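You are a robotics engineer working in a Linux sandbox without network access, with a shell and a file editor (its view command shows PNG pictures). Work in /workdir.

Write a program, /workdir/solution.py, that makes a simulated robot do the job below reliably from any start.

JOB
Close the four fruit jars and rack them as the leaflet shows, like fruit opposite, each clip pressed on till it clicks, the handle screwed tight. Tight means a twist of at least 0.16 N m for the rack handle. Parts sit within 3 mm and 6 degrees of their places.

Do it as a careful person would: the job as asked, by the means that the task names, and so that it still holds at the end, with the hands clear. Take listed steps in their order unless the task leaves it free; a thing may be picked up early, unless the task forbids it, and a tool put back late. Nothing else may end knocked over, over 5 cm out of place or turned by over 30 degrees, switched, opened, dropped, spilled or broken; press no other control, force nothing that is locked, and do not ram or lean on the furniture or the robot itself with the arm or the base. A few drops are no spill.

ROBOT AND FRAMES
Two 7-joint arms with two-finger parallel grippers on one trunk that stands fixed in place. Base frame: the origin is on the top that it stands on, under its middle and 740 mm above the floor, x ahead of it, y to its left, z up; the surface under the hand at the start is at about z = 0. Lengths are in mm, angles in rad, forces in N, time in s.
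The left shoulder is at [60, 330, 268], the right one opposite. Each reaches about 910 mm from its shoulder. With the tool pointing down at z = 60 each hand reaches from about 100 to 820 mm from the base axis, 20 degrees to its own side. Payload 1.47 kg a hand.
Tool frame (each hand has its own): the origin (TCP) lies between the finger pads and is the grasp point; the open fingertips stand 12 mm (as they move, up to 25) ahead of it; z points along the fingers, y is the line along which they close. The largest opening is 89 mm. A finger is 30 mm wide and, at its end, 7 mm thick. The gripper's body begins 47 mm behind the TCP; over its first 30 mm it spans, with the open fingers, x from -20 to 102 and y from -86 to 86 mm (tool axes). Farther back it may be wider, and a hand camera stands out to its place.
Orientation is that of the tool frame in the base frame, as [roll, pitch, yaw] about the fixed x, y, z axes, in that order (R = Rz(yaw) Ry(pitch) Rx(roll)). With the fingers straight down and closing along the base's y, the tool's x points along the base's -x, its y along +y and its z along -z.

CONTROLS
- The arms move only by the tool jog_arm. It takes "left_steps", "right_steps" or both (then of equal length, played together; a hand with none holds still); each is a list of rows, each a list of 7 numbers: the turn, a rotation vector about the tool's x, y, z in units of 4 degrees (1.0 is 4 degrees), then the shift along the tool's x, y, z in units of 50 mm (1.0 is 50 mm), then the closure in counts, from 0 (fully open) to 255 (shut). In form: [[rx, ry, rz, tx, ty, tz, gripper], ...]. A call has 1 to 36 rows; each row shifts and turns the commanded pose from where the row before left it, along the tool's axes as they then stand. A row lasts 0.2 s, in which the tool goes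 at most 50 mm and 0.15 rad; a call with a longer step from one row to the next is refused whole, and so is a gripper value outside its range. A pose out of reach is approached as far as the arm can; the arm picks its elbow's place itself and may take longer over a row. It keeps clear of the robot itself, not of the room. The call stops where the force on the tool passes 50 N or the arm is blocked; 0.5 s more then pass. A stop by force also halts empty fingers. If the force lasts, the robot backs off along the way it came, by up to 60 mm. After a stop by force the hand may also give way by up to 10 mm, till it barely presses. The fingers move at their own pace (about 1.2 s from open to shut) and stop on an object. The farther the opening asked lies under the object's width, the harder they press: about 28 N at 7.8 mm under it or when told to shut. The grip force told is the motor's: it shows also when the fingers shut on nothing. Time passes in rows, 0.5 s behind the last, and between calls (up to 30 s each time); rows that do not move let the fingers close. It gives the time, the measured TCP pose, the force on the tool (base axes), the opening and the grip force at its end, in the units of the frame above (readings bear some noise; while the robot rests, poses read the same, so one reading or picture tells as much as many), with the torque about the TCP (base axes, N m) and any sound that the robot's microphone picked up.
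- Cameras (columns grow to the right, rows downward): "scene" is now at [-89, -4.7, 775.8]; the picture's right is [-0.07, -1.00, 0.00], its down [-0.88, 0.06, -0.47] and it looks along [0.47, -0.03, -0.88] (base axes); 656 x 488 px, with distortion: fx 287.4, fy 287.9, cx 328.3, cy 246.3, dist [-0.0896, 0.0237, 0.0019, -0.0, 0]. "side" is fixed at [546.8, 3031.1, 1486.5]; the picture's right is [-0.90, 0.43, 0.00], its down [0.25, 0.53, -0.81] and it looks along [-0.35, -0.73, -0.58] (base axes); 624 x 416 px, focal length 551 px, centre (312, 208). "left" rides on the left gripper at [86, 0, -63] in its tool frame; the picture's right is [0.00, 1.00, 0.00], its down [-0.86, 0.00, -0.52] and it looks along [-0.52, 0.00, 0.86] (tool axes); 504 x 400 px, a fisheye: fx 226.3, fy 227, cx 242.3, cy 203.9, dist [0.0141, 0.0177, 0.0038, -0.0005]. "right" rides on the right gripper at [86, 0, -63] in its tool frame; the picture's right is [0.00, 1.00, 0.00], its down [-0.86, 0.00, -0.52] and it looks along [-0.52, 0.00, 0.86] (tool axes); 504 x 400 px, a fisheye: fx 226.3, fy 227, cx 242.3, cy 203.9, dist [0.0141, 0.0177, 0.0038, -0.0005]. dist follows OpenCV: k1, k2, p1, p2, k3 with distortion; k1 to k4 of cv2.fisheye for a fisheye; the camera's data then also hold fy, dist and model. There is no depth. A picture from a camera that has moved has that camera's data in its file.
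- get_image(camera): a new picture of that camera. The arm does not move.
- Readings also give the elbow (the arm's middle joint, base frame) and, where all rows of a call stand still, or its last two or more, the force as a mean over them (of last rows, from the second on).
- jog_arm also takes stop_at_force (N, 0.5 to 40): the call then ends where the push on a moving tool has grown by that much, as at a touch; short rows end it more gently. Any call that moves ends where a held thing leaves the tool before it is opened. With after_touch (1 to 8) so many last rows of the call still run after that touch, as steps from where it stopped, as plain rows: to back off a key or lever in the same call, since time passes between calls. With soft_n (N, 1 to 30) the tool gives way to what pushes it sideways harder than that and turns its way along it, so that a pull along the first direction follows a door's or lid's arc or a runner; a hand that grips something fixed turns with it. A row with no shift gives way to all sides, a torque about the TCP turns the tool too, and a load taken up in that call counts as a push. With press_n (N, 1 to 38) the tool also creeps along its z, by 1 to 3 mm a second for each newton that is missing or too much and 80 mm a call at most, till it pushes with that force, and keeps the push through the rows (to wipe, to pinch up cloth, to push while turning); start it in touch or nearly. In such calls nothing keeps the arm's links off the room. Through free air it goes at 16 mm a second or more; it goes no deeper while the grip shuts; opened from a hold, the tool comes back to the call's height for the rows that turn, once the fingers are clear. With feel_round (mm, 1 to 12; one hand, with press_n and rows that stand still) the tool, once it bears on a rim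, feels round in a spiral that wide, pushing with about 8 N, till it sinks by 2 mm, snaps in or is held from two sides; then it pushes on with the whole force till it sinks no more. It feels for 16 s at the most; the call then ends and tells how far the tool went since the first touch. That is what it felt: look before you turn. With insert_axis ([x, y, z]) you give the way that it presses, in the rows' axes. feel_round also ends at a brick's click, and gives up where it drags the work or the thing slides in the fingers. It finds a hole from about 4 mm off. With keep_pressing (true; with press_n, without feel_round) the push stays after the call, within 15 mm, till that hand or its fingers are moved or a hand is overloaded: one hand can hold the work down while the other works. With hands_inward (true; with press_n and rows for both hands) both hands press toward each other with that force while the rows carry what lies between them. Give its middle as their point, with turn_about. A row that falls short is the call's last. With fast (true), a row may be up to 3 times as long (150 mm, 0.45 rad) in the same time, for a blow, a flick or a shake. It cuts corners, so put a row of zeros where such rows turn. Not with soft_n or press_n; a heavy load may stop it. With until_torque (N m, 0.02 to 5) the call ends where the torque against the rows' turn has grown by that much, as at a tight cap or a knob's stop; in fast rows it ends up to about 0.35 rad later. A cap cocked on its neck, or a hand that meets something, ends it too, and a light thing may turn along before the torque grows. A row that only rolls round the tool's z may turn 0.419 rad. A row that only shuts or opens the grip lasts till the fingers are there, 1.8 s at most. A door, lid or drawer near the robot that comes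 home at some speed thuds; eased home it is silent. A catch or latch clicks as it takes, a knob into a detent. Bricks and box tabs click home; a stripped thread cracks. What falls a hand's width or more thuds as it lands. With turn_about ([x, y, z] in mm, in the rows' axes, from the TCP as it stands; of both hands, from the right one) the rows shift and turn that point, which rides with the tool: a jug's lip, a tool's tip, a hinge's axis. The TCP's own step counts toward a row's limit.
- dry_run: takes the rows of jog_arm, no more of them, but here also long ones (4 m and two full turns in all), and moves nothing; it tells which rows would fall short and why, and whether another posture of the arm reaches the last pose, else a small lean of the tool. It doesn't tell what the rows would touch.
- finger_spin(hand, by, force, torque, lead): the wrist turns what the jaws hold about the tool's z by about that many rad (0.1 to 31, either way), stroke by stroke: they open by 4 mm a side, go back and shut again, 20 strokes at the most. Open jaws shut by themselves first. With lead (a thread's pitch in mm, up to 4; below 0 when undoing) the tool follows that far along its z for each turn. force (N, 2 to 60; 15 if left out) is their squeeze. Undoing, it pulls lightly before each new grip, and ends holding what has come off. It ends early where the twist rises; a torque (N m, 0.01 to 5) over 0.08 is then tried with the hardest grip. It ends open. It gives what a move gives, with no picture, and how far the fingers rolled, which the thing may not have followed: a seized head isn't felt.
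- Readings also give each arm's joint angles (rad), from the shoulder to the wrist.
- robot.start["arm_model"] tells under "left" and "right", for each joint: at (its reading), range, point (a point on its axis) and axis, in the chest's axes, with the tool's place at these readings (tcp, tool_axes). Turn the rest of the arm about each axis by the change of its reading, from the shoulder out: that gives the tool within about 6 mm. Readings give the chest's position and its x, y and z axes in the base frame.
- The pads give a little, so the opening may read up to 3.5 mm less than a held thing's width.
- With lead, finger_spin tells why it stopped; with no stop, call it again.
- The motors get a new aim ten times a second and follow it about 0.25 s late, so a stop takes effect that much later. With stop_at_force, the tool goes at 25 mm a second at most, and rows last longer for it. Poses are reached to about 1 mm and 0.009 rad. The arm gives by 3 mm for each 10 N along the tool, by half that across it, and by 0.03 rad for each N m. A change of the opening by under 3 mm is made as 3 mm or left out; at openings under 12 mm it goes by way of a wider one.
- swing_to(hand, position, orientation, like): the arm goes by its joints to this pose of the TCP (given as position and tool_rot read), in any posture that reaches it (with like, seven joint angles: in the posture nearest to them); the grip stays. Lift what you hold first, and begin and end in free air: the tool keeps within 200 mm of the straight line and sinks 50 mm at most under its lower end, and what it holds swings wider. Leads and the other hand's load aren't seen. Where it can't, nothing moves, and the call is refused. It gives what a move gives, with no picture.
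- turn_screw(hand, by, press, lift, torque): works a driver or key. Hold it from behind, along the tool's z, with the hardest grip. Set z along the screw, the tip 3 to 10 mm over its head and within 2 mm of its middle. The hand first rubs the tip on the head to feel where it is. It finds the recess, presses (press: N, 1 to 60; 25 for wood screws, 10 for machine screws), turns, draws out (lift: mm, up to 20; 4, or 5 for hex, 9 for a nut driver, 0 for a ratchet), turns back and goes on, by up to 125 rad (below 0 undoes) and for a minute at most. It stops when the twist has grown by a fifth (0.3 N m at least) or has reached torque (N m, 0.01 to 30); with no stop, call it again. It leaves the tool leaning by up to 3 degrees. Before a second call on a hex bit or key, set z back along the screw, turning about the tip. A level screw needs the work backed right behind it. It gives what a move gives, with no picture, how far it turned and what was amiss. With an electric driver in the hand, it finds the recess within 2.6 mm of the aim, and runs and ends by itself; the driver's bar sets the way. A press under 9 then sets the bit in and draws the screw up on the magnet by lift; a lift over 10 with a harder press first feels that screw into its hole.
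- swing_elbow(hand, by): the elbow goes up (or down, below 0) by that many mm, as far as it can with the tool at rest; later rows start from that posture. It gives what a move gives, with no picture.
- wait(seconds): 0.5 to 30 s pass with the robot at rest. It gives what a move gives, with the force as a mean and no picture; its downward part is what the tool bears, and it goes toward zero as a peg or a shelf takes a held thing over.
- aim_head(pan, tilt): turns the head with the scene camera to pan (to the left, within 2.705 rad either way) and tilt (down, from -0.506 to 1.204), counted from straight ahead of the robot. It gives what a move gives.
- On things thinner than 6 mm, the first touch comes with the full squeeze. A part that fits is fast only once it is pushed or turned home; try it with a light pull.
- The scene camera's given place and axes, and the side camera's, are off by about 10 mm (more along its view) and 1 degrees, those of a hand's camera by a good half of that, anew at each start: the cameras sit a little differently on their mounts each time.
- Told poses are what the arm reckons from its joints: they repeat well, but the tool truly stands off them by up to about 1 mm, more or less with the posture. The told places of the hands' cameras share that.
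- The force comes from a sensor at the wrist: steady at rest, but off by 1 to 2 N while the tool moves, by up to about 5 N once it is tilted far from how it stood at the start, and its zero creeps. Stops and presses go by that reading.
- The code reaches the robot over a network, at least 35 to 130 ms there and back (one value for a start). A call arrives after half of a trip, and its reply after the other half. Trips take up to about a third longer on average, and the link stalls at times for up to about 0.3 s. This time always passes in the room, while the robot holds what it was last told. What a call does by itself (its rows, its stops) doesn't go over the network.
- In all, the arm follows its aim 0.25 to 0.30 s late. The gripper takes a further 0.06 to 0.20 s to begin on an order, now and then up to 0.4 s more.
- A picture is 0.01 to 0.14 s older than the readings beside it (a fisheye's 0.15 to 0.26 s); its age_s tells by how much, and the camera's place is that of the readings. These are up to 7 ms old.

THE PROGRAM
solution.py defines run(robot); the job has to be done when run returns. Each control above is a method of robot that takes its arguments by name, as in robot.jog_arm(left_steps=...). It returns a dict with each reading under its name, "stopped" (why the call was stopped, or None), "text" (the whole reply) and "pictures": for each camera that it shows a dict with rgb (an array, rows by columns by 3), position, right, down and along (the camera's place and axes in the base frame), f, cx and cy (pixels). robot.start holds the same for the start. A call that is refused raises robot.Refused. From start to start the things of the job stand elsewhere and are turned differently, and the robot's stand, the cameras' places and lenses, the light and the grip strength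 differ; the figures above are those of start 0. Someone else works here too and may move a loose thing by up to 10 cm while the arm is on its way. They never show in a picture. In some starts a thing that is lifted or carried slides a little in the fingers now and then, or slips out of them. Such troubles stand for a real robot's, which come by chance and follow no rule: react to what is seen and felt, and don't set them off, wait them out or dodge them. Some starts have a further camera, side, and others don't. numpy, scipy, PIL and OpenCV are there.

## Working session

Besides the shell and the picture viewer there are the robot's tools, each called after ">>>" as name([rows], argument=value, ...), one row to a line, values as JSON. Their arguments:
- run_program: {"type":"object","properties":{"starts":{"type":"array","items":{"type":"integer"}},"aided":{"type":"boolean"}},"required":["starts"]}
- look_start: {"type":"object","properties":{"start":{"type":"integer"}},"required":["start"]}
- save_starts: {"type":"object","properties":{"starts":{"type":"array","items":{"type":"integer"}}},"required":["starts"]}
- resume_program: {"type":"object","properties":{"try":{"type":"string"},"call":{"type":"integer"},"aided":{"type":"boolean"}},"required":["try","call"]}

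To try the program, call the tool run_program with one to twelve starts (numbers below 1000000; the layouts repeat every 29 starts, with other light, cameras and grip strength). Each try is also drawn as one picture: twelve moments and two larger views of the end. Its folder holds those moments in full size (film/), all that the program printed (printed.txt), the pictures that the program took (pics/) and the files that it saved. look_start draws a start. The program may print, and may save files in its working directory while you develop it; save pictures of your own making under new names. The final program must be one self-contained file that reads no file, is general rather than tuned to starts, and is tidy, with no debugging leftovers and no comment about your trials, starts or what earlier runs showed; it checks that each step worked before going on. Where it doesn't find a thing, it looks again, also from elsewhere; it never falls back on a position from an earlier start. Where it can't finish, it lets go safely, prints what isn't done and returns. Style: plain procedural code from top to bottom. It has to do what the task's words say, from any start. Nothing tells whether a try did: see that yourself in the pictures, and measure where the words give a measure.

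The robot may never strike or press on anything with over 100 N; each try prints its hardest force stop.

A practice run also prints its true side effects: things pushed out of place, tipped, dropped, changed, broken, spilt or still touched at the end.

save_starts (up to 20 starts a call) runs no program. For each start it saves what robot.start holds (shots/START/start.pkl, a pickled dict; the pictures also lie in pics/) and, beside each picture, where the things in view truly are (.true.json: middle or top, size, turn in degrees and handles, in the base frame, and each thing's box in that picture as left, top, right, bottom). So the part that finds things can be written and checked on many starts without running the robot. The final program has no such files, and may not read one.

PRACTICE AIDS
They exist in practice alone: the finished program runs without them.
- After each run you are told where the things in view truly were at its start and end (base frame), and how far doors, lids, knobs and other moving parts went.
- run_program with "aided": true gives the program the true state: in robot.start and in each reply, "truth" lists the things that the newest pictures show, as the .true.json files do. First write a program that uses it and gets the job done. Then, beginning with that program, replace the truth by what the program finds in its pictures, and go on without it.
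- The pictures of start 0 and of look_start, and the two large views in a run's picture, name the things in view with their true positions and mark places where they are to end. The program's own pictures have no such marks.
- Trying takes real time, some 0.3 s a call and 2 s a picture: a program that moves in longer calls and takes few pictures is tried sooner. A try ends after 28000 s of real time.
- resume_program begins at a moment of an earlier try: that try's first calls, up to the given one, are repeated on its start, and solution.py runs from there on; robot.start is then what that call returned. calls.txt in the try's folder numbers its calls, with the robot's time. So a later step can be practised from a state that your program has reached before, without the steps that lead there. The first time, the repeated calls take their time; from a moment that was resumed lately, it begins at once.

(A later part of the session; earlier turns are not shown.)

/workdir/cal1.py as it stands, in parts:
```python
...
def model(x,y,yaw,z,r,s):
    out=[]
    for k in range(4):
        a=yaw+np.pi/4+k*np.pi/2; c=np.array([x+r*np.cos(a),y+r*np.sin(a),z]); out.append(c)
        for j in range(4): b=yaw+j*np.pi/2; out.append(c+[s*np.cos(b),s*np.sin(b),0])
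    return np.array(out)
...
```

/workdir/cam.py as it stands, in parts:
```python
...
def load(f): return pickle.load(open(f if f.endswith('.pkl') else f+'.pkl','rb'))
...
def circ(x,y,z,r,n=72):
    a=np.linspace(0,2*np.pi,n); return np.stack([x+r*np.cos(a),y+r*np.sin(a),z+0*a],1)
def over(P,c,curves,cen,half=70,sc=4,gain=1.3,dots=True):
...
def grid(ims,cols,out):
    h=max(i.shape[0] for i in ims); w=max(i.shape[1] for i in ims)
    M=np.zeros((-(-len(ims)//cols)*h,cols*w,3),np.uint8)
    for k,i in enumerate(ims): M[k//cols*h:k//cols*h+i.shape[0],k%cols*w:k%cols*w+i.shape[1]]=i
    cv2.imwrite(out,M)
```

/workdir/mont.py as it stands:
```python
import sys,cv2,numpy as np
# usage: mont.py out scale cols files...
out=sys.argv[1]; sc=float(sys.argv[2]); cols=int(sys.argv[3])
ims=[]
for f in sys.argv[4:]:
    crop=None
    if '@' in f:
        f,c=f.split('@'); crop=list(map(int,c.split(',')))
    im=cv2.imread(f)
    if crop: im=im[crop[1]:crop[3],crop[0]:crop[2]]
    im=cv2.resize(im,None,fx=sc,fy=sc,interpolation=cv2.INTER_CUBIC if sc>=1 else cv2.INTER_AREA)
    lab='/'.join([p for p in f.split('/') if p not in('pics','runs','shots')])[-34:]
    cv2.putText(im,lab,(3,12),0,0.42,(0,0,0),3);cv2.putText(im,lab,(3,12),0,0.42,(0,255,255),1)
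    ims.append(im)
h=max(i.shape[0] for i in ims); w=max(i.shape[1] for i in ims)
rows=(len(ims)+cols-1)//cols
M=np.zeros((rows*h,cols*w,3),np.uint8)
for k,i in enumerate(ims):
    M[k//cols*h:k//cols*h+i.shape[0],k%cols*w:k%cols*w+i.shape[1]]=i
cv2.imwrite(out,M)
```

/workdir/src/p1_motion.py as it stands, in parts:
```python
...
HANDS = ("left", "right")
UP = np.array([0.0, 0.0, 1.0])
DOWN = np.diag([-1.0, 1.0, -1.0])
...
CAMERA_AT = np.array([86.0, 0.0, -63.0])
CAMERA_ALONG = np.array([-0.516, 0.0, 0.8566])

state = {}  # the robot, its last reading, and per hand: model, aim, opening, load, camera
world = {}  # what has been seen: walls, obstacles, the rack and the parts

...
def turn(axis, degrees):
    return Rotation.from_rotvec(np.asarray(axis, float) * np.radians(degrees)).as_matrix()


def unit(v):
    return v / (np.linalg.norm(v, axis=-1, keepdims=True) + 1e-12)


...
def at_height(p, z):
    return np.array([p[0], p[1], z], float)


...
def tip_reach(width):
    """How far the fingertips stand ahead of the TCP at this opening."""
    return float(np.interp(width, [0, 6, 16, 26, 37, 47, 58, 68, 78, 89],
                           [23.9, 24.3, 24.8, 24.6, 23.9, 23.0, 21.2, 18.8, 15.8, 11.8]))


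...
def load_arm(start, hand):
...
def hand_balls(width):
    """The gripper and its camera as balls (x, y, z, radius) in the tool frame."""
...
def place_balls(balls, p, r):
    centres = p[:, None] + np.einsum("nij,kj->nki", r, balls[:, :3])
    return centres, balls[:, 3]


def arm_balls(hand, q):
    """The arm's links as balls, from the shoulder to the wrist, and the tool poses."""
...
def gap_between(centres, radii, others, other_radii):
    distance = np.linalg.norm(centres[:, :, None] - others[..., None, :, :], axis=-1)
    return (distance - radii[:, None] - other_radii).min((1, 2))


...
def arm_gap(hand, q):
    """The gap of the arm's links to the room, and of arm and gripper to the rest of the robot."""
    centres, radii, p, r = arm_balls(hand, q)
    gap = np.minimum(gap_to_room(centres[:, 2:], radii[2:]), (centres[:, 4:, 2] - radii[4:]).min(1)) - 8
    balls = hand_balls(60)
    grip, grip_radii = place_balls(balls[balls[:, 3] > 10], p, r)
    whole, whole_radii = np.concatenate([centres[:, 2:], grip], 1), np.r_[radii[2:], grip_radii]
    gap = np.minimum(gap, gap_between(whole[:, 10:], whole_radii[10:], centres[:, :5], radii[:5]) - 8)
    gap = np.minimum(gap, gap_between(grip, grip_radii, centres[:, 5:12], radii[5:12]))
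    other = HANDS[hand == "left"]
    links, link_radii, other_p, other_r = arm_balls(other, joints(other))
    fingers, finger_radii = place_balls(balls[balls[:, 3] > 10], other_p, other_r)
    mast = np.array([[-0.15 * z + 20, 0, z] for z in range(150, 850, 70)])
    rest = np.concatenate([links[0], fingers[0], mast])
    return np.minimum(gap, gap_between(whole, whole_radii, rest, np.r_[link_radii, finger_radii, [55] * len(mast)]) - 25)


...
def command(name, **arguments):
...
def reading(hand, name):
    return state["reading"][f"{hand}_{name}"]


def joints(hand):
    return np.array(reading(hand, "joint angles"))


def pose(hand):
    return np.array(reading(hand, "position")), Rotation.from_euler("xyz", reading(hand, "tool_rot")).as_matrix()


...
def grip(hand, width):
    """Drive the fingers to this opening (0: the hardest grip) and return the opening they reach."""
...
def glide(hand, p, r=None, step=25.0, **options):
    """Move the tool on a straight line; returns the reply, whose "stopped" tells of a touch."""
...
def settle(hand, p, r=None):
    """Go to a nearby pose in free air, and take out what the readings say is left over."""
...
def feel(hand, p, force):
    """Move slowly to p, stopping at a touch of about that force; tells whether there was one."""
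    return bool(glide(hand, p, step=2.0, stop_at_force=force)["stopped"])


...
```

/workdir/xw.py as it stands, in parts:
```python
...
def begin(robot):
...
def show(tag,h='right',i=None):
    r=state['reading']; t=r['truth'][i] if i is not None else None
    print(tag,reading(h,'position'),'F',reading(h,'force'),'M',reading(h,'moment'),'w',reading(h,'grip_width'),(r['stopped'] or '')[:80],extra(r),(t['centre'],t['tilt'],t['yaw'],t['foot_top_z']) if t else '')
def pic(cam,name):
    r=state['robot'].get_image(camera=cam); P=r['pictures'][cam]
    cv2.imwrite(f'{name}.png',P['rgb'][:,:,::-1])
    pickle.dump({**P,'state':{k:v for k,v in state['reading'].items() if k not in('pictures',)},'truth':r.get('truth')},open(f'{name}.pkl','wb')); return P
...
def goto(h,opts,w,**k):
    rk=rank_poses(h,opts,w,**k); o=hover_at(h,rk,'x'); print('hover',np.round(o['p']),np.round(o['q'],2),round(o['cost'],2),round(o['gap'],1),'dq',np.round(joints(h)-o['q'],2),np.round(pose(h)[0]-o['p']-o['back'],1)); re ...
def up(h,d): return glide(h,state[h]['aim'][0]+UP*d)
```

View /workdir/v/a.png

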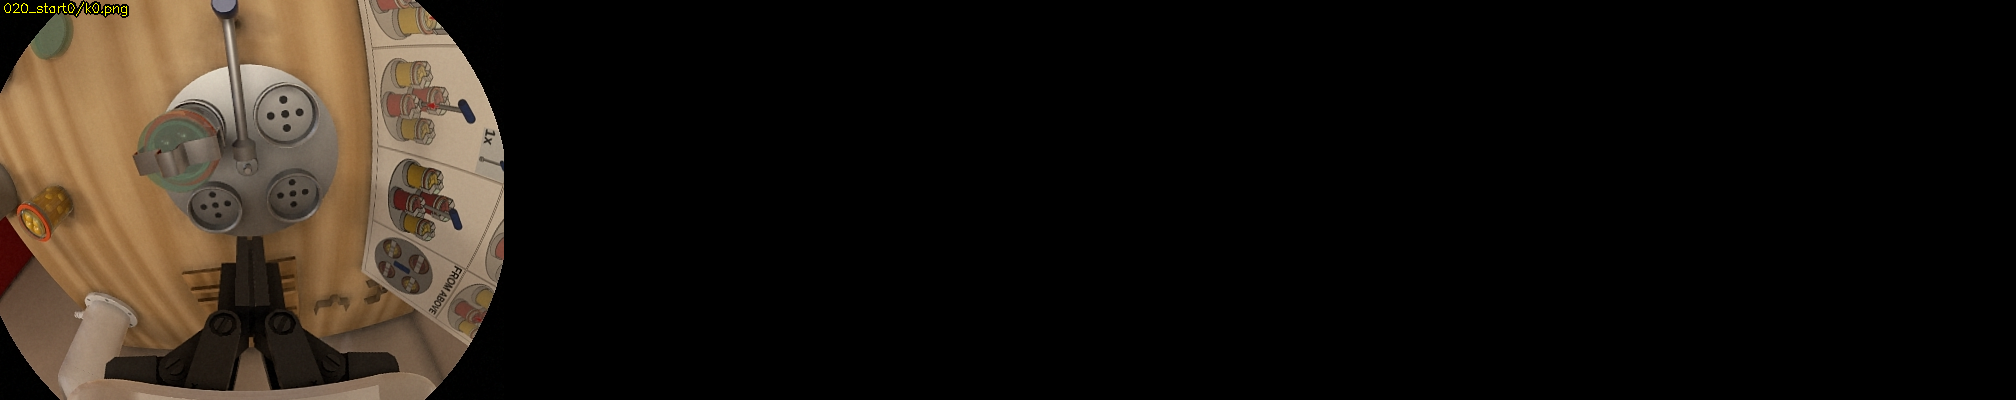

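```bash
cd /workdir && cat > m6.py <<'E'
from cam import *
c=np.load('c0.npy'); ims=[]
for k in(0,2,3):
    P=load(f'runs/019_start0/k{k}'); s=P['state']; p=np.array(s['right_position'])
    cur=[circ(p[0],p[1],p[2]-139.5,12,24),circ(p[0],p[1],p[2]-139.5+16,12,24),circ(413.2,-76.8,17,10,24),circ(413.2,-76.8,29,4,12)]
    ims.append(over(P,c,cur,p-[0,0,130],half=30,sc=10,gain=1.6))
grid(ims,3,'v/a.png')
E
python m6.py; cat runs/019_start0/calls.txt | tail -24 | head -14
cat > x11.py <<'E'
def run(robot):
    begin(robot); h='right'
    p,R=pose(h)
    for dx in(-3,-1.5,0,1.5,3):
        row=[]
        for dy in(-3,-1.5,0,1.5,3):
            q=np.array([413.2+dx,-76.8+dy,171]); settle(h,q); feel(h,q-UP*12,3); row.append(np.round(pose(h)[0]-[413.2,-76.8,0],1).tolist()); glide(h,q)
        print(row)
E
cat src/p1_motion.py xw.py x11.py > solution.py
```

```text
208 266.2 s get_image
209 267.2 s jog_arm
210 268.1 s jog_arm
211 268.9 s jog_arm
212 270.3 s jog_arm
213 270.4 s get_image
214 273.1 s jog_arm
215 273.2 s get_image
216 275.6 s swing_to
217 277.8 s jog_arm
218 278.7 s jog_arm
219 278.8 s get_image
220 280.5 s jog_arm
221 280.6 s get_image
```

View /workdir/v/a.png

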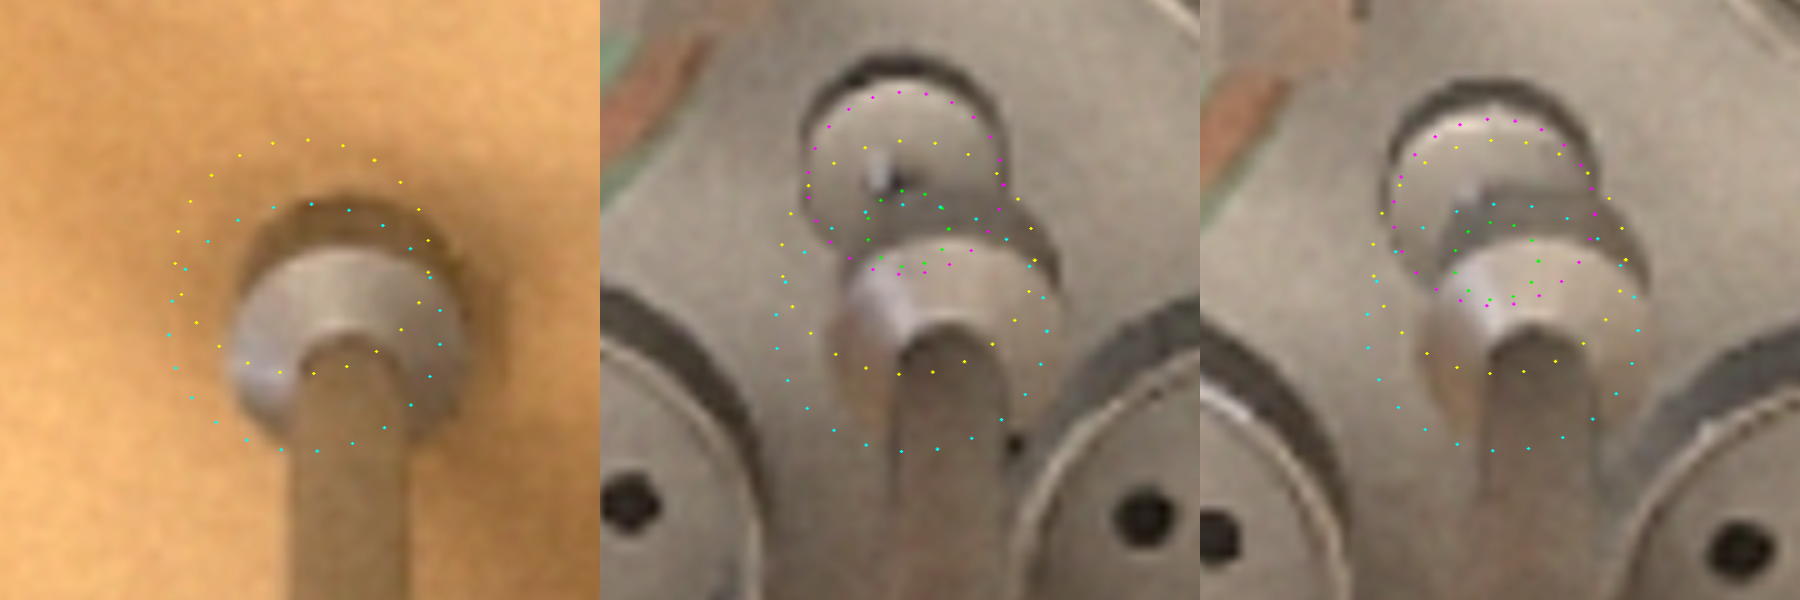

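>>> resume_program(try="runs/019_start0", call=219)

```text
start 0: the program ran to its end; ended at 392 s after 116 calls; force stops 0; side effects: canning handle is still touched; picture: runs/021_start0/film.png
truly, at the start (base frame, mm): preserving rack middle [414.0, -76.0, 15.0], turned -93.0 degrees; cherry jar middle [229.0, -4.0, 35.0], turned 7.0 degrees; rubber ring middle [319.0, -286.0, 18.0], turned -89.0 degrees; glass lid middle [245.0, 129.0, 7.0], turned 82.0 degrees; yellow plum jar middle [141.0, -62.0, 35.0], turned -44.0 degrees; rubber ring middle [321.0, -376.0, 18.0], turned -89.0 degrees; glass lid middle [281.0, 316.0, 7.0], turned -94.0 degrees; cherry jar middle [424.0, 327.0, 35.0], turned -137.0 degrees; rubber ring middle [409.0, -284.0, 18.0], turned -89.0 degrees; glass lid middle [368.0, 116.0, 7.0], turned 90.0 degrees; yellow plum jar middle [147.0, 145.0, 35.0], turned 39.0 degrees; rubber ring middle [411.0, -374.0, 18.0], turned -89.0 degrees; glass lid middle [390.0, 220.0, 7.0], turned -173.0 degrees; spring clip middle [598.0, -358.0, 8.0], turned 96.0 degrees; spring clip middle [504.0, -257.0, 8.0], turned -68.0 degrees; spring clip middle [426.0, -494.0, 8.0], turned -141.0 degrees
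truly, at the end (base frame, mm): preserving rack middle [411.0, -81.0, 15.0], turned -95.0 degrees; cherry jar middle [371.0, -33.0, 43.0], turned 7.0 degrees; rubber ring middle [372.0, -34.0, 70.0], turned -91.0 degrees; glass lid middle [245.0, 129.0, 7.0], turned 82.0 degrees; yellow plum jar middle [141.0, -62.0, 35.0], turned -44.0 degrees; rubber ring middle [147.0, 145.0, 62.0], turned -95.0 degrees; glass lid middle [281.0, 316.0, 7.0], turned -94.0 degrees; cherry jar middle [424.0, 327.0, 35.0], turned -137.0 degrees; rubber ring middle [142.0, -62.0, 62.0], turned -89.0 degrees; glass lid middle [372.0, -34.0, 78.0], turned 90.0 degrees; yellow plum jar middle [147.0, 145.0, 35.0], turned 39.0 degrees; rubber ring middle [410.0, -367.0, 18.0], turned -91.0 degrees; glass lid middle [390.0, 220.0, 7.0], turned -173.0 degrees; spring clip middle [598.0, -358.0, 8.0], turned 96.0 degrees; spring clip middle [371.0, -33.0, 79.0], turned 177.0 degrees; spring clip middle [426.0, -494.0, 8.0], turned -141.0 degrees
[[-2.7, -2.6, 168.1], [-2.5, -1.1, 168.0], [-3.1, 0.2, 167.8], [-1.7, 2.0, 163.0], [-3.3, 3.1, 167.8]]
[[-1.2, -2.6, 167.9], [-1.9, -1.4, 167.9], [-0.8, 0.1, 167.8], [-1.3, 1.3, 167.7], [-1.2, 3.2, 167.8]]
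[[0.6, -2.7, 167.9], [-0.2, -1.2, 167.6], [0.8, 0.6, 167.8], [-0.1, 1.7, 167.8], [0.9, 3.7, 167.6]]
[[1.1, -3.0, 167.8], [1.9, -1.6, 167.6], [2.3, 0.5, 167.7], [1.9, 1.5, 167.5], [1.1, 3.6, 167.7]]
[[3.2, -3.7, 167.4], [3.2, -1.0, 167.6], [3.3, 0.8, 167.6], [3.4, 1.6, 167.5], [2.8, 2.9, 167.5]]
```

```bash
cd /workdir && cat > x12.py <<'E'
def more(r): print('   ',{k:v for k,v in r.items() if not k.startswith(('left','right','chest','head')) and k not in('truth','text','pictures')})
def run(robot):
    begin(robot); h='right'
    q=np.array([413.2-1,-76.8+0.5,171]); settle(h,q); feel(h,q-UP*12,3); show('touch')
    r=command('jog_arm',right_steps=[[0,0,0,0,0,0,255]]*3,press_n=8,feel_round=5); show('feel'); more(r); print(r['text'].split('\n')[0:2],r['text'].split('\n')[-1])
    for k in range(8):
        r=command('jog_arm',right_steps=[[0,0,3,0,0,0,255]]*2,press_n=5,until_torque=0.2); show('turn'); print(joints(h)[6]); more(r)
        if r['stopped']: break
    pic(h,'k4')
    state[h]['aim']=pose(h)
    for k in range(4): up(h,1); show('pull')
E
cat src/p1_motion.py xw.py x12.py > solution.py
```

```text
(no output)
```

>>> resume_program(try="runs/019_start0", call=219)

```text
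start 0: the program ran to its end; ended at 313 s after 18 calls; force stops 0; side effects: canning handle is still touched; picture: runs/022_start0/film.png
truly, at the start (base frame, mm): preserving rack middle [414.0, -76.0, 15.0], turned -93.0 degrees; cherry jar middle [229.0, -4.0, 35.0], turned 7.0 degrees; rubber ring middle [319.0, -286.0, 18.0], turned -89.0 degrees; glass lid middle [245.0, 129.0, 7.0], turned 82.0 degrees; yellow plum jar middle [141.0, -62.0, 35.0], turned -44.0 degrees; rubber ring middle [321.0, -376.0, 18.0], turned -89.0 degrees; glass lid middle [281.0, 316.0, 7.0], turned -94.0 degrees; cherry jar middle [424.0, 327.0, 35.0], turned -137.0 degrees; rubber ring middle [409.0, -284.0, 18.0], turned -89.0 degrees; glass lid middle [368.0, 116.0, 7.0], turned 90.0 degrees; yellow plum jar middle [147.0, 145.0, 35.0], turned 39.0 degrees; rubber ring middle [411.0, -374.0, 18.0], turned -89.0 degrees; glass lid middle [390.0, 220.0, 7.0], turned -173.0 degrees; spring clip middle [598.0, -358.0, 8.0], turned 96.0 degrees; spring clip middle [504.0, -257.0, 8.0], turned -68.0 degrees; spring clip middle [426.0, -494.0, 8.0], turned -141.0 degrees
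truly, at the end (base frame, mm): preserving rack middle [414.0, -76.0, 15.0], turned -93.0 degrees; cherry jar middle [374.0, -30.0, 43.0], turned 8.0 degrees; rubber ring middle [374.0, -31.0, 70.0], turned -89.0 degrees; glass lid middle [245.0, 129.0, 7.0], turned 82.0 degrees; yellow plum jar middle [141.0, -62.0, 35.0], turned -44.0 degrees; rubber ring middle [147.0, 145.0, 62.0], turned -95.0 degrees; glass lid middle [281.0, 316.0, 7.0], turned -94.0 degrees; cherry jar middle [424.0, 327.0, 35.0], turned -137.0 degrees; rubber ring middle [142.0, -62.0, 62.0], turned -89.0 degrees; glass lid middle [374.0, -31.0, 78.0], turned 91.0 degrees; yellow plum jar middle [147.0, 145.0, 35.0], turned 39.0 degrees; rubber ring middle [410.0, -367.0, 18.0], turned -91.0 degrees; glass lid middle [390.0, 220.0, 7.0], turned -173.0 degrees; spring clip middle [598.0, -358.0, 8.0], turned 96.0 degrees; spring clip middle [374.0, -30.0, 79.0], turned 178.0 degrees; spring clip middle [426.0, -494.0, 8.0], turned -141.0 degrees
touch [412.5, -76.6, 168.1] F [-0.8, 0.2, 0.6] M [-0.08, -0.07, 0.01] w 18.4 stopped in row 4 (right hand): the force on the tool changed by as much as was a [] 
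feel [408.2, -73.2, 164.8] F [-1.7, -2.0, 7.4] M [-0.4, 0.02, -0.01] w 18.4  [] 
    {'stopped': None, 'time': 299.9, 'the right tool went since the first touch': [-4.6, 3.2, -3.3]}
['time: 299.9', 'left_position: [329.9, 519.7, 420.4]'] head pan, tilt: [-0.066, 1.084]
turn [408.3, -72.5, 164.8] F [0.4, -0.5, 3.3] M [-0.08, -0.19, 0.0] w 18.4  [] 
-0.51
    {'stopped': None, 'time': 300.9}
turn [408.8, -72.8, 164.9] F [0.5, 0.7, 4.5] M [-0.05, -0.21, 0.01] w 18.4  [] 
-0.108
    {'stopped': None, 'time': 301.9}
turn [408.5, -72.2, 164.7] F [1.2, 0.3, 3.6] M [-0.09, -0.32, 0.01] w 18.4  [] 
0.325
    {'stopped': None, 'time': 303.0}
turn [407.3, -73.3, 161.2] F [-0.4, 0.4, -1.1] M [-0.06, -0.07, 0.0] w 18.4  [] 
0.744
    {'stopped': None, 'time': 304.0}
turn [407.7, -72.9, 157.0] F [-0.5, 0.1, -0.9] M [-0.02, -0.08, 0.01] w 18.4  [] 
1.159
    {'stopped': None, 'time': 305.0}
turn [407.8, -72.8, 153.8] F [-0.4, -0.1, 1.6] M [-0.09, 0.01, 0.01] w 18.4  [] 
1.581
    {'stopped': None, 'time': 306.1}
turn [407.0, -73.3, 151.5] F [-0.6, 0.2, -1.1] M [-0.03, -0.11, 0.01] w 18.4  [] 
1.991
    {'stopped': None, 'time': 307.1}
turn [406.9, -72.7, 148.1] F [-0.6, 1.5, -0.5] M [0.04, -0.06, 0.2] w 18.4  [] 
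2.405
    {'stopped': None, 'time': 308.1}
pull [406.6, -72.7, 148.1] F [-0.5, 1.8, -2.4] M [0.02, -0.11, 0.1] w 18.4  [] 
pull [406.8, -72.6, 148.1] F [-0.9, 1.6, -4.7] M [0.0, -0.14, 0.11] w 18.4  [] 
pull [406.7, -73.5, 149.6] F [-0.7, 0.8, -1.1] M [0.0, 0.0, 0.0] w 18.4  [] 
pull [406.9, -73.4, 151.1] F [-0.5, 0.3, -1.0] M [-0.03, -0.06, 0.0] w 18.4  []
```

```bash
cd /workdir && head -8 runs/022_start0/printed.txt
```

```text
touch [412.5, -76.6, 168.1] F [-0.8, 0.2, 0.6] M [-0.08, -0.07, 0.01] w 18.4 stopped in row 4 (right hand): the force on the tool changed by as much as was a [] 
feel [408.2, -73.2, 164.8] F [-1.7, -2.0, 7.4] M [-0.4, 0.02, -0.01] w 18.4  [] 
    {'stopped': None, 'time': 299.9, 'the right tool went since the first touch': [-4.6, 3.2, -3.3]}
['time: 299.9', 'left_position: [329.9, 519.7, 420.4]'] head pan, tilt: [-0.066, 1.084]
turn [408.3, -72.5, 164.8] F [0.4, -0.5, 3.3] M [-0.08, -0.19, 0.0] w 18.4  [] 
-0.51
    {'stopped': None, 'time': 300.9}
turn [408.8, -72.8, 164.9] F [0.5, 0.7, 4.5] M [-0.05, -0.21, 0.01] w 18.4  [] 
```

```bash
cd /workdir
python mont.py v/a.png 0.62 6 $(for s in 1 2 3 5 6 7 8 10 11 12 14 15 16 18 19 20 21 22 23 25 26 27 28 4; do ls shots/$s/pics/*right.png; done)
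```

```text
(no output)
```

View /workdir/v/a.png

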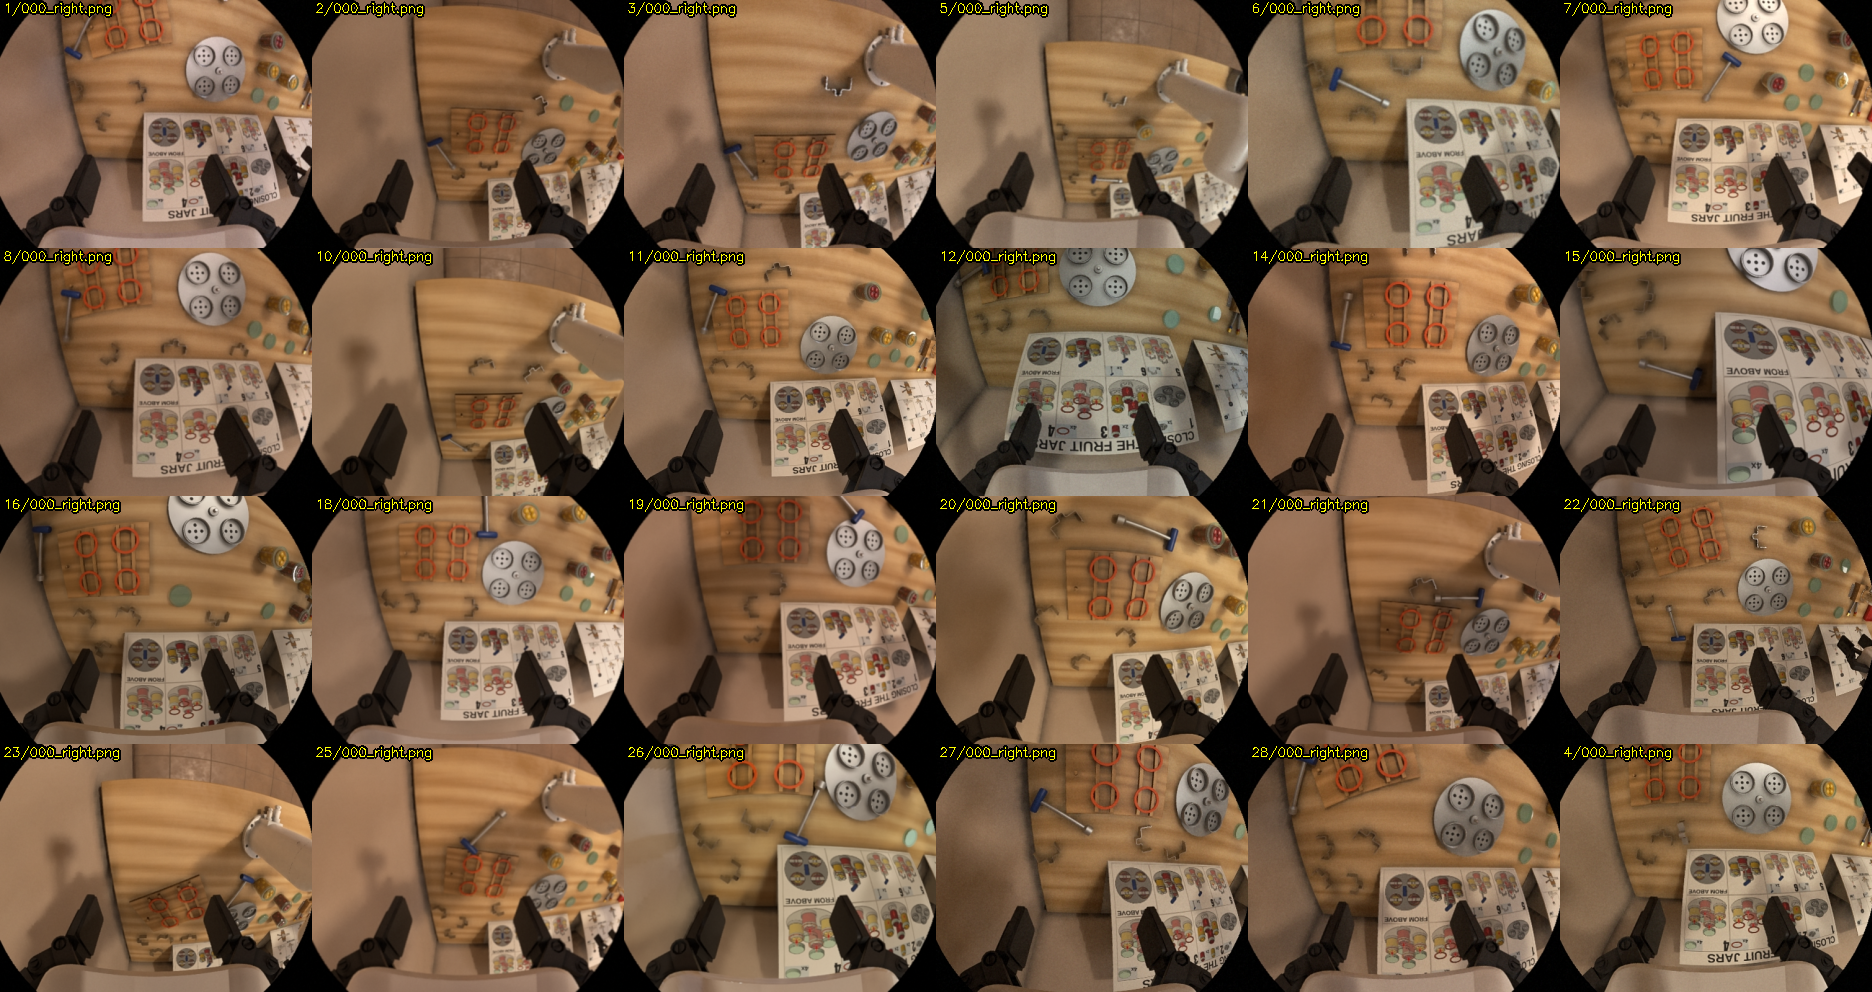

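```bash
cd /workdir && cat > x13.py <<'E'
def run(robot):
    begin(robot); h='right'
    goto('left',[dict(p=np.array([330,520,420.]),r=turn(UP,a)@DOWN,back=UP*0,cost=0) for a in range(0,360,45)],88)
    X=np.array([1.,0,0]); Y=np.array([0,1.,0])
    for name,w,yaw,tilt in(('tip',0,-90,-45),('back0',20,-90,0),('back15',20,-90,-15),('side0',20,180,0),('side0',70,180,0),('side15',20,180,-15),('side25',20,180,-25),('side35',20,180,-35),('side45',20,180,-45),('diag',20,-135,0),('diag',20,-135,-25),('cam',20,90,0)):
        R=turn(X,tilt)@turn(UP,yaw)@DOWN
        B=hand_balls(w); reach=(-(B[:,:3]@R.T)[:,1]+B[:,3]).max()
        p=np.array([520,-523+reach+12,140])
        try:
            grip(h,w); o=goto(h,[dict(p=p,r=R,back=Y*20,cost=0)],w); glide(h,p); t=feel(h,p-Y*70,3); q=pose(h)[0]; F=np.array(reading(h,'force'));
            print('##',name,w,tilt,t,'model reach',round(reach,1),'tcp y',q[1],'-> wall',round(q[1]-reach,1),F,reading(h,'moment')); glide(h,p+Y*20)
        except Trouble as e: print('##',name,e)
E
cat src/p1_motion.py xw.py x13.py > solution.py
```

```text
(no output)
```

>>> run_program(starts=[0])

```text
start 0: the program ran to its end; ended at 112 s after 59 calls; force stops 0; side effects: none; picture: runs/023_start0/film.png
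truly, at the start (base frame, mm): preserving rack middle [414.0, -76.0, 15.0], turned -93.0 degrees; cherry jar middle [229.0, -4.0, 35.0], turned 7.0 degrees; rubber ring middle [319.0, -286.0, 18.0], turned -89.0 degrees; glass lid middle [245.0, 129.0, 7.0], turned 82.0 degrees; yellow plum jar middle [141.0, -62.0, 35.0], turned -44.0 degrees; rubber ring middle [321.0, -376.0, 18.0], turned -89.0 degrees; glass lid middle [281.0, 316.0, 7.0], turned -94.0 degrees; cherry jar middle [424.0, 327.0, 35.0], turned -137.0 degrees; rubber ring middle [409.0, -284.0, 18.0], turned -89.0 degrees; glass lid middle [368.0, 116.0, 7.0], turned 90.0 degrees; yellow plum jar middle [147.0, 145.0, 35.0], turned 39.0 degrees; rubber ring middle [411.0, -374.0, 18.0], turned -89.0 degrees; glass lid middle [390.0, 220.0, 7.0], turned -173.0 degrees; spring clip middle [598.0, -358.0, 8.0], turned 96.0 degrees; spring clip middle [504.0, -257.0, 8.0], turned -68.0 degrees; spring clip middle [426.0, -494.0, 8.0], turned -141.0 degrees
truly, at the end (base frame, mm): preserving rack middle [414.0, -76.0, 15.0], turned -93.0 degrees; cherry jar middle [229.0, -4.0, 35.0], turned 7.0 degrees; rubber ring middle [319.0, -286.0, 18.0], turned -89.0 degrees; glass lid middle [245.0, 129.0, 7.0], turned 82.0 degrees; yellow plum jar middle [141.0, -62.0, 35.0], turned -44.0 degrees; rubber ring middle [321.0, -376.0, 18.0], turned -89.0 degrees; glass lid middle [281.0, 316.0, 7.0], turned -94.0 degrees; cherry jar middle [424.0, 327.0, 35.0], turned -137.0 degrees; rubber ring middle [409.0, -284.0, 18.0], turned -89.0 degrees; glass lid middle [368.0, 116.0, 7.0], turned 90.0 degrees; yellow plum jar middle [147.0, 145.0, 35.0], turned 39.0 degrees; rubber ring middle [411.0, -374.0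, 18.0], turned -89.0 degrees; glass lid middle [390.0, 220.0, 7.0], turned -173.0 degrees; spring clip middle [598.0, -358.0, 8.0], turned 96.0 degrees; spring clip middle [504.0, -257.0, 8.0], turned -68.0 degrees; spring clip middle [426.0, -494.0, 8.0], turned -141.0 degrees
 520. -485.  140.] [ 0.02  0.2   0.    2.19 -0.96  1.04 -0.91] 1.85 12.0 dq [-0.01  0.    0.01 -0.   -0.    0.01  0.  ] [ 0.  -0.1 -0.1]
## tip 0 -45 True model reach 25.8 tcp y -521.5 -> wall -547.3 [-0.4  0.5  0. ] [-0.01, -0.01, 0.01]
## back0 can't get to x: out of reach
hover [ 520. -491.  140.] [ 0.77  0.21 -1.    2.2  -0.11  0.77 -1.71] 2.78 12.0 dq [-0.06 -0.01  0.07 -0.01 -0.03  0.    0.02] [0.5 0.1 0.1]
## back15 20 -15 True model reach 20.0 tcp y -517.9 -> wall -537.9 [-0.6  0.8  0.3] [-0.07, -0.06, 0.0]
hover [ 520. -442.  140.] [ 0.77  0.2  -1.    2.18  0.22  0.87 -0.36] 2.38 12.0 dq [ 0.02  0.   -0.02  0.    0.   -0.    0.  ] [ 0.  -0.1  0.1]
## side0 20 0 True model reach 69.0 tcp y -488.1 -> wall -557.1 [-0.3  1.1  0. ] [-0.07, -0.03, 0.0]
hover [ 520. -430.  140.] [ 0.8   0.19 -1.    2.18  0.21  0.87 -0.32] 1.91 12.0 dq [-0.02 -0.01  0.03  0.   -0.02 -0.01  0.01] [ 0.1  0.5 -0.7]
## side0 70 0 True model reach 81.5 tcp y -469.5 -> wall -551.0 [-0.7  1.   0.3] [-0.1, -0.09, -0.01]
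hover [ 520. -460.  140.] [-0.14  0.1   0.    2.21 -0.36  0.83  0.1 ] 1.64 12.0 dq [ 0. -0. -0. -0. -0.  0. -0.] [-0.3  0.   0.1]
## side15 20 -15 True model reach 51.3 tcp y -501.6 -> wall -552.9 [-0.7  1.   0.2] [-0.08, -0.07, 0.0]
hover [ 520. -473.  140.] [-0.1   0.12  0.    2.21 -0.59  0.86  0.3 ] 1.38 12.0 dq [ 0.02 -0.   -0.02  0.   -0.   -0.   -0.  ] [ 0.1 -0.1 -0.2]
## side25 20 -25 True model reach 38.2 tcp y -512.3 -> wall -550.5 [-0.9  0.5 -0.1] [-0.04, -0.09, 0.02]
hover [ 520. -484.  140.] [-0.05  0.15  0.    2.2  -0.8   0.93  0.49] 1.39 12.0 dq [ 0.03  0.   -0.03  0.    0.   -0.   -0.  ] [ 0.1 -0.2 -0.3]
## side35 20 -35 True model reach 26.9 tcp y -520.0 -> wall -546.9 [-0.6  0.6 -0.3] [-0.01, -0.05, 0.03]
hover [ 520. -483.  140.] [ 0.02  0.2   0.    2.19 -0.96  1.04  0.66] 1.41 12.0 dq [ 0.02  0.   -0.02 -0.    0.01  0.   -0.  ] [0.1 0.3 0. ]
## side45 20 -45 True model reach 28.2 tcp y -520.3 -> wall -548.5 [-0.1  0.6 -0.6] [0.04, -0.03, 0.05]
## diag can't get to x: out of reach
hover [ 520. -483.  140.] [-0.12  0.12  0.    2.21 -0.59  0.85 -0.5 ] 1.52 12.0 dq [ 0.  0.  0. -0.  0.  0. -0.] [0.6 0.2 0.3]
## diag 20 -25 True model reach 28.5 tcp y -519.0 -> wall -547.5 [-0.8  1.5  0. ] [0.01, -0.03, 0.02]
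hover [ 520. -403.  140.] [-0.11  0.09  0.    2.2  -0.    0.85  1.46] 1.37 12.0 dq [ 0.06  0.   -0.06 -0.    0.01  0.   -0.01] [ 0.1 -0.3 -0.3]
## cam 20 0 True model reach 108.0 tcp y -441.3 -> wall -549.3 [-0.2  1.   0.1] [-0.12, -0.03, 0.01]
```

```bash
cd /workdir && grep '##' runs/023_start0/printed.txt
```

```text
## tip 0 -45 True model reach 25.8 tcp y -521.5 -> wall -547.3 [-0.4  0.5  0. ] [-0.01, -0.01, 0.01]
## back0 can't get to x: out of reach
## back15 20 -15 True model reach 20.0 tcp y -517.9 -> wall -537.9 [-0.6  0.8  0.3] [-0.07, -0.06, 0.0]
## side0 20 0 True model reach 69.0 tcp y -488.1 -> wall -557.1 [-0.3  1.1  0. ] [-0.07, -0.03, 0.0]
## side0 70 0 True model reach 81.5 tcp y -469.5 -> wall -551.0 [-0.7  1.   0.3] [-0.1, -0.09, -0.01]
## side15 20 -15 True model reach 51.3 tcp y -501.6 -> wall -552.9 [-0.7  1.   0.2] [-0.08, -0.07, 0.0]
## side25 20 -25 True model reach 38.2 tcp y -512.3 -> wall -550.5 [-0.9  0.5 -0.1] [-0.04, -0.09, 0.02]
## side35 20 -35 True model reach 26.9 tcp y -520.0 -> wall -546.9 [-0.6  0.6 -0.3] [-0.01, -0.05, 0.03]
## side45 20 -45 True model reach 28.2 tcp y -520.3 -> wall -548.5 [-0.1  0.6 -0.6] [0.04, -0.03, 0.05]
## diag can't get to x: out of reach
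## diag 20 -25 True model reach 28.5 tcp y -519.0 -> wall -547.5 [-0.8  1.5  0. ] [0.01, -0.03, 0.02]
## cam 20 0 True model reach 108.0 tcp y -441.3 -> wall -549.3 [-0.2  1.   0.1] [-0.12, -0.03, 0.01]
```

```bash
cd /workdir
cat > src/p2_camera.py <<'E'


# ---------------------------------------------------------------- cameras

def camera_pose(view, offset=None):
    """Where the camera of a view truly was, given how it sits on its mount."""
    offset = state[view["hand"]]["mount"] if offset is None else offset
    return view["place"] + view["axes"] @ offset[:3], view["axes"] @ Rotation.from_rotvec(offset[3:]).as_matrix()


def project(view, points, offset=None):
    """The pixels at which a fisheye view shows these points."""
    eye, axes = camera_pose(view, offset)
    local = (points - eye) @ axes
    across = np.hypot(local[..., 0], local[..., 1]) + 1e-9
    angle = np.arctan2(across, local[..., 2])
    radius = angle * np.polyval([*view["dist"][::-1], 1], np.minimum(angle, 1.4) ** 2)
    return local[..., :2] * (radius / across)[..., None] * view["focal"] + view["centre"]


def pixel_rays(view):
    """For each pixel of a view, the direction it looks in, in the camera's axes."""
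    rows, columns = view["rgb"].shape[:2]
    flat = (np.dstack(np.meshgrid(np.arange(columns), np.arange(rows))) - view["centre"]) / view["focal"]
    radius = np.linalg.norm(flat, axis=-1) + 1e-9
    angle = radius
    for _ in range(6):
        angle = radius / np.polyval([*view["dist"][::-1], 1], angle ** 2)
    return np.dstack([flat * (np.sin(angle) / radius)[..., None], np.cos(angle)]).astype(np.float32)


def covered(view, centres, radii):
    """The pixels of a view that these balls cover."""
    eye, axes = camera_pose(view)
    local = (centres - eye) @ axes
    distance = np.linalg.norm(local, axis=1)
    outside = distance > radii + 5
    limit = np.sqrt(1 - (radii[outside] / distance[outside]) ** 2).astype(np.float32)
    rays = state[view["hand"]]["rays"][::2, ::2]
    mask = (rays @ unit(local[outside]).T.astype(np.float32) > limit).any(-1)
    return cv2.resize(mask.astype(np.uint8), view["rgb"].shape[1::-1], interpolation=cv2.INTER_NEAREST) > 0


def make_view(hand, picture):
    """A hand camera's picture as brightness and two hues, blank where the robot itself is in it."""
    axes = Rotation.from_matrix(np.array([picture[key] for key in ("right", "down", "along")]).T).as_matrix()
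    view = {"hand": hand, "rgb": picture["rgb"], "place": np.array(picture["position"]), "axes": axes,
            "focal": np.array([picture["f"], picture["fy"]]), "centre": np.array([picture["cx"], picture["cy"]]),
            "dist": np.array(picture["dist"]), "pose": pose(hand)}
    if "rays" not in state[hand]:
        state[hand]["rays"] = pixel_rays(view)
    red, green, blue = np.log(picture["rgb"].astype(np.float32) + 6).transpose(2, 0, 1)
    view["colour"] = np.dstack([(red + green + blue) / 3, red - green, green - blue])
    hidden = covered(view, *robot_balls(hand)) | (state[hand]["rays"][..., 2] < LENS_EDGE)
    view["colour"][hidden] = np.nan
    if "wood" not in state[hand]:
        state[hand]["wood"] = wood_colour(view)
    view["colour"] -= state[hand]["wood"]
    return view


def robot_balls(looking):
    """Both arms, their bases and the mast as balls that cover them in the looking hand's view."""
    parts = [MAST, [(60, y, z, 68) for y in (-330, 330) for z in (10, 70, 130, 190)]]
    for hand in HANDS:
        links, radii, p, r = arm_balls(hand, joints(hand))
        balls = hand_balls(reading(hand, "grip_width"))
        if hand == looking:
            p, r = (part[None] for part in pose(hand))
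            balls = finger_cover(reading(hand, "grip_width"))
        else:
            balls[:, 3] += 12
        parts += [np.c_[links[0], radii + 6][:12 if hand == looking else None],
                  np.c_[place_balls(balls, p, r)[0][0], balls[:, 3]]]
    balls = np.concatenate(parts)
    return balls[:, :3], balls[:, 3]


def finger_cover(width):
    """Balls in the tool frame that hide the hand's own fingers and body from its camera."""
    tip, y = tip_reach(width), width / 2
    balls = [(0, side, -70, 36) for side in (-40, -20, 0, 20, 40)]
    for s in (-1, 1):
        balls += [(x, s * (y + 4 + back / 12), tip - back, 5.5 + back / 12)
                  for x in (-12, -6, 0, 6, 12) for back in range(3, 40, 5)]
        balls += [(x, s * (y + 12), tip - 48, 15) for x in (-8, 8)]
        balls += [(x, s * (y * (1 - k / 6) + 12 + 14 * k), tip - 48 - 9 * k, 15) for x in (-8, 8) for k in (1, 2, 3)]
    return np.array(balls, float)


def wood_colour(view):
    """The commonest colour of the bench in front of the robot, which other colours are told against."""
    colours = sample(view, bench_grid((50, 550), (-480, 400), 5)).reshape(-1, 3)
    colours = colours[np.isfinite(colours[:, 0])]
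    middle = np.median(colours[colours[:, 2] > np.median(colours[:, 2]) - 0.05], 0)
    for _ in range(5):
        middle = np.median(colours[np.abs(colours - middle)[:, 1:].max(1) < 0.1], 0)
    return middle


def take_view(hand):
    return make_view(hand, command("get_image", camera=hand)["pictures"][hand])


def sample(view, points, image=None):
    """What a view (or an image made from it) shows at these points; NaN where it shows nothing."""
    image = view["colour"] if image is None else image
    pixels = project(view, points).reshape(-1, 2).astype(np.float32)
    padded = np.resize(pixels, (len(pixels) // 1000 + 1, 1000, 2))
    values = cv2.remap(image, padded, None, cv2.INTER_LINEAR, borderValue=(np.nan,) * 4)
    return values.reshape(-1, *image.shape[2:])[:len(pixels)].reshape(points.shape[:-1] + image.shape[2:])


def bench_grid(xs, ys, step, z=0.0):
    x, y = np.meshgrid(np.arange(*xs, step), np.arange(*ys, step), indexing="ij")
    return np.dstack([x, y, np.full(x.shape, float(z))])
E
python - <<'E'
s=open('/workdir/src/p1_motion.py').read()
s=s.replace("CAMERA_ALONG = np.array([-0.516, 0.0, 0.8566])\n","CAMERA_ALONG = np.array([-0.516, 0.0, 0.8566])\nLENS_EDGE = 0.47  # cosine of the widest angle at which a hand's camera is of use\nMAST = np.array([(20 - 0.15 * z, 0, z, 55) for z in range(10, 850, 70)], float)\n")
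s=s.replace("""    mast = np.array([[-0.15 * z + 20, 0, z] for z in range(150, 850, 70)])
    rest = np.concatenate([links[0], fingers[0], mast])
    return np.minimum(gap, gap_between(whole, whole_radii, rest, np.r_[link_radii, finger_radii, [55] * len(mast)]) - 25)
""","""    rest = np.concatenate([links[0], fingers[0], MAST[2:, :3]])
    return np.minimum(gap, gap_between(whole, whole_radii, rest, np.r_[link_radii, finger_radii, MAST[2:, 3]]) - 25)
""")
open('/workdir/src/p1_motion.py','w').write(s)
E
cat > dev.py <<'E'
# offline harness: exec(open('dev.py').read())
import glob,pickle,json,time,os,sys
for _f in sorted(glob.glob('/workdir/src/p*.py')): exec(compile(open(_f).read(),_f,'exec'))
def begin_off(st):
    state.clear(); world.clear(); state.update(robot=None,reading=st)
    for h in HANDS:
        state[h]=dict(arm=load_arm(st,h),load=None,opening=88.8,mount=np.zeros(6)); state[h]['aim']=pose(h)
def truth(s):
    T={}
    for f in glob.glob(f'/workdir/shots/{s%29}/pics/*.true.json'):
        for t in json.load(open(f))['things']: T[(t['name'],tuple(t['centre']))]=t
    return list(T.values())
def start_of(s): return pickle.load(open(f'/workdir/shots/{s}/start.pkl','rb'))
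def grid(ims,cols,out='/workdir/v/a.png'):
    ims=[np.dstack([i]*3) if i.ndim==2 else i for i in ims]
    h=max(i.shape[0] for i in ims)+2; w=max(i.shape[1] for i in ims)+2
    M=np.zeros((-(-len(ims)//cols)*h,cols*w,3),np.uint8)
    for k,i in enumerate(ims): M[k//cols*h:k//cols*h+i.shape[0],k%cols*w:k%cols*w+i.shape[1]]=i
    cv2.imwrite(out,M)
def u8(a,lo=0,hi=1): return np.nan_to_num(np.clip((a-lo)/(hi-lo),0,1)*255).astype(np.uint8)
def label(im,t):
    im=np.ascontiguousarray(im); cv2.putText(im,str(t),(3,13),0,0.45,(0,0,0),3); cv2.putText(im,str(t),(3,13),0,0.45,(0,255,255),1); return im
def top(a): return np.ascontiguousarray(a[::-1,::-1])
E
cat > t1.py <<'E'
exec(open('dev.py').read())
ims=[]; C={}
for s in range(29):
    st=start_of(s); begin_off(st)
    for h in HANDS:
        v=make_view(h,st['pictures'][h])
        if s in(0,2,5,12,22,23): 
            im=v['rgb'][:,:,::-1].copy(); m=np.isnan(v['colour'][...,0]); im[m]=im[m]//2+np.uint8([0,60,0]); ims.append(im)
        C.setdefault('wood',[]).append(state[h]['wood'])
        for t in truth(s):
            c=np.array(t['centre'],float); n=t['name']
            if np.linalg.norm(c[:2]-v['place'][:2])>280: continue
            a=np.linspace(0,6.28,24); ring=np.c_[np.cos(a),np.sin(a),0*a]
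            P={'glass lid':at_height(c,14)+ring*12,'cherry jar':at_height(c,60)+ring*8,'yellow plum jar':at_height(c,60)+ring*8,'preserving rack':at_height(c,6)+ring*85}.get(n)
            if P is not None:
                x=sample(v,P)
                if np.isfinite(x).all(): C.setdefault(n,[]).append(np.median(x,0))
            if n=='rubber ring':
                x=sample(v,at_height(c,19)+np.concatenate([ring*r for r in(20,23,26,29,32)]))
                if np.isfinite(x).all(): C.setdefault(n,[]).append(x[np.argsort(-x[:,1])[15]])
        col=v['colour'].reshape(-1,3); col=col[np.isfinite(col[:,0])]
        if h=='right': C.setdefault('bluest',[]).append(np.median(col[np.argsort(col[:,2]+col[:,1])[:40]],0))
for n,x in C.items(): print(n,len(x)); print(np.round(np.percentile(x,[0,10,50,90,100],axis=0).T,2))
grid(ims,4)
E
python t1.py
```

```text
wood 58
[[4.49 4.59 4.73 4.85 4.91]
 [0.19 0.26 0.3  0.33 0.36]
 [0.34 0.39 0.42 0.44 0.46]]
preserving rack 38
[[-0.32 -0.28 -0.16  0.19  0.29]
 [-0.22 -0.21 -0.17 -0.16 -0.15]
 [-0.36 -0.33 -0.3  -0.28 -0.25]]
cherry jar 22
[[-0.97 -0.83 -0.72 -0.58 -0.3 ]
 [ 0.05  0.45  0.62  0.75  0.83]
 [-0.35 -0.33 -0.29 -0.26 -0.24]]
glass lid 100
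[[-0.18 -0.1  -0.05  0.18  0.6 ]
 [-0.38 -0.35 -0.33 -0.31 -0.29]
 [-0.32 -0.18 -0.15 -0.13 -0.11]]
rubber ring 71
[[-1.28 -0.79 -0.44 -0.26 -0.16]
 [ 0.37  0.5   0.55  0.6   0.63]
 [ 0.04  0.11  0.24  0.41  0.72]]
bluest 29
[[-1.35 -1.04 -0.87 -0.67 -0.52]
 [-0.56 -0.53 -0.45 -0.36 -0.32]
 [-0.94 -0.91 -0.86 -0.78 -0.76]]
yellow plum jar 38
[[-0.35 -0.25 -0.17 -0.03  0.19]
 [ 0.01  0.02  0.04  0.06  0.08]
 [ 0.37  0.54  0.73  0.94  1.19]]
```

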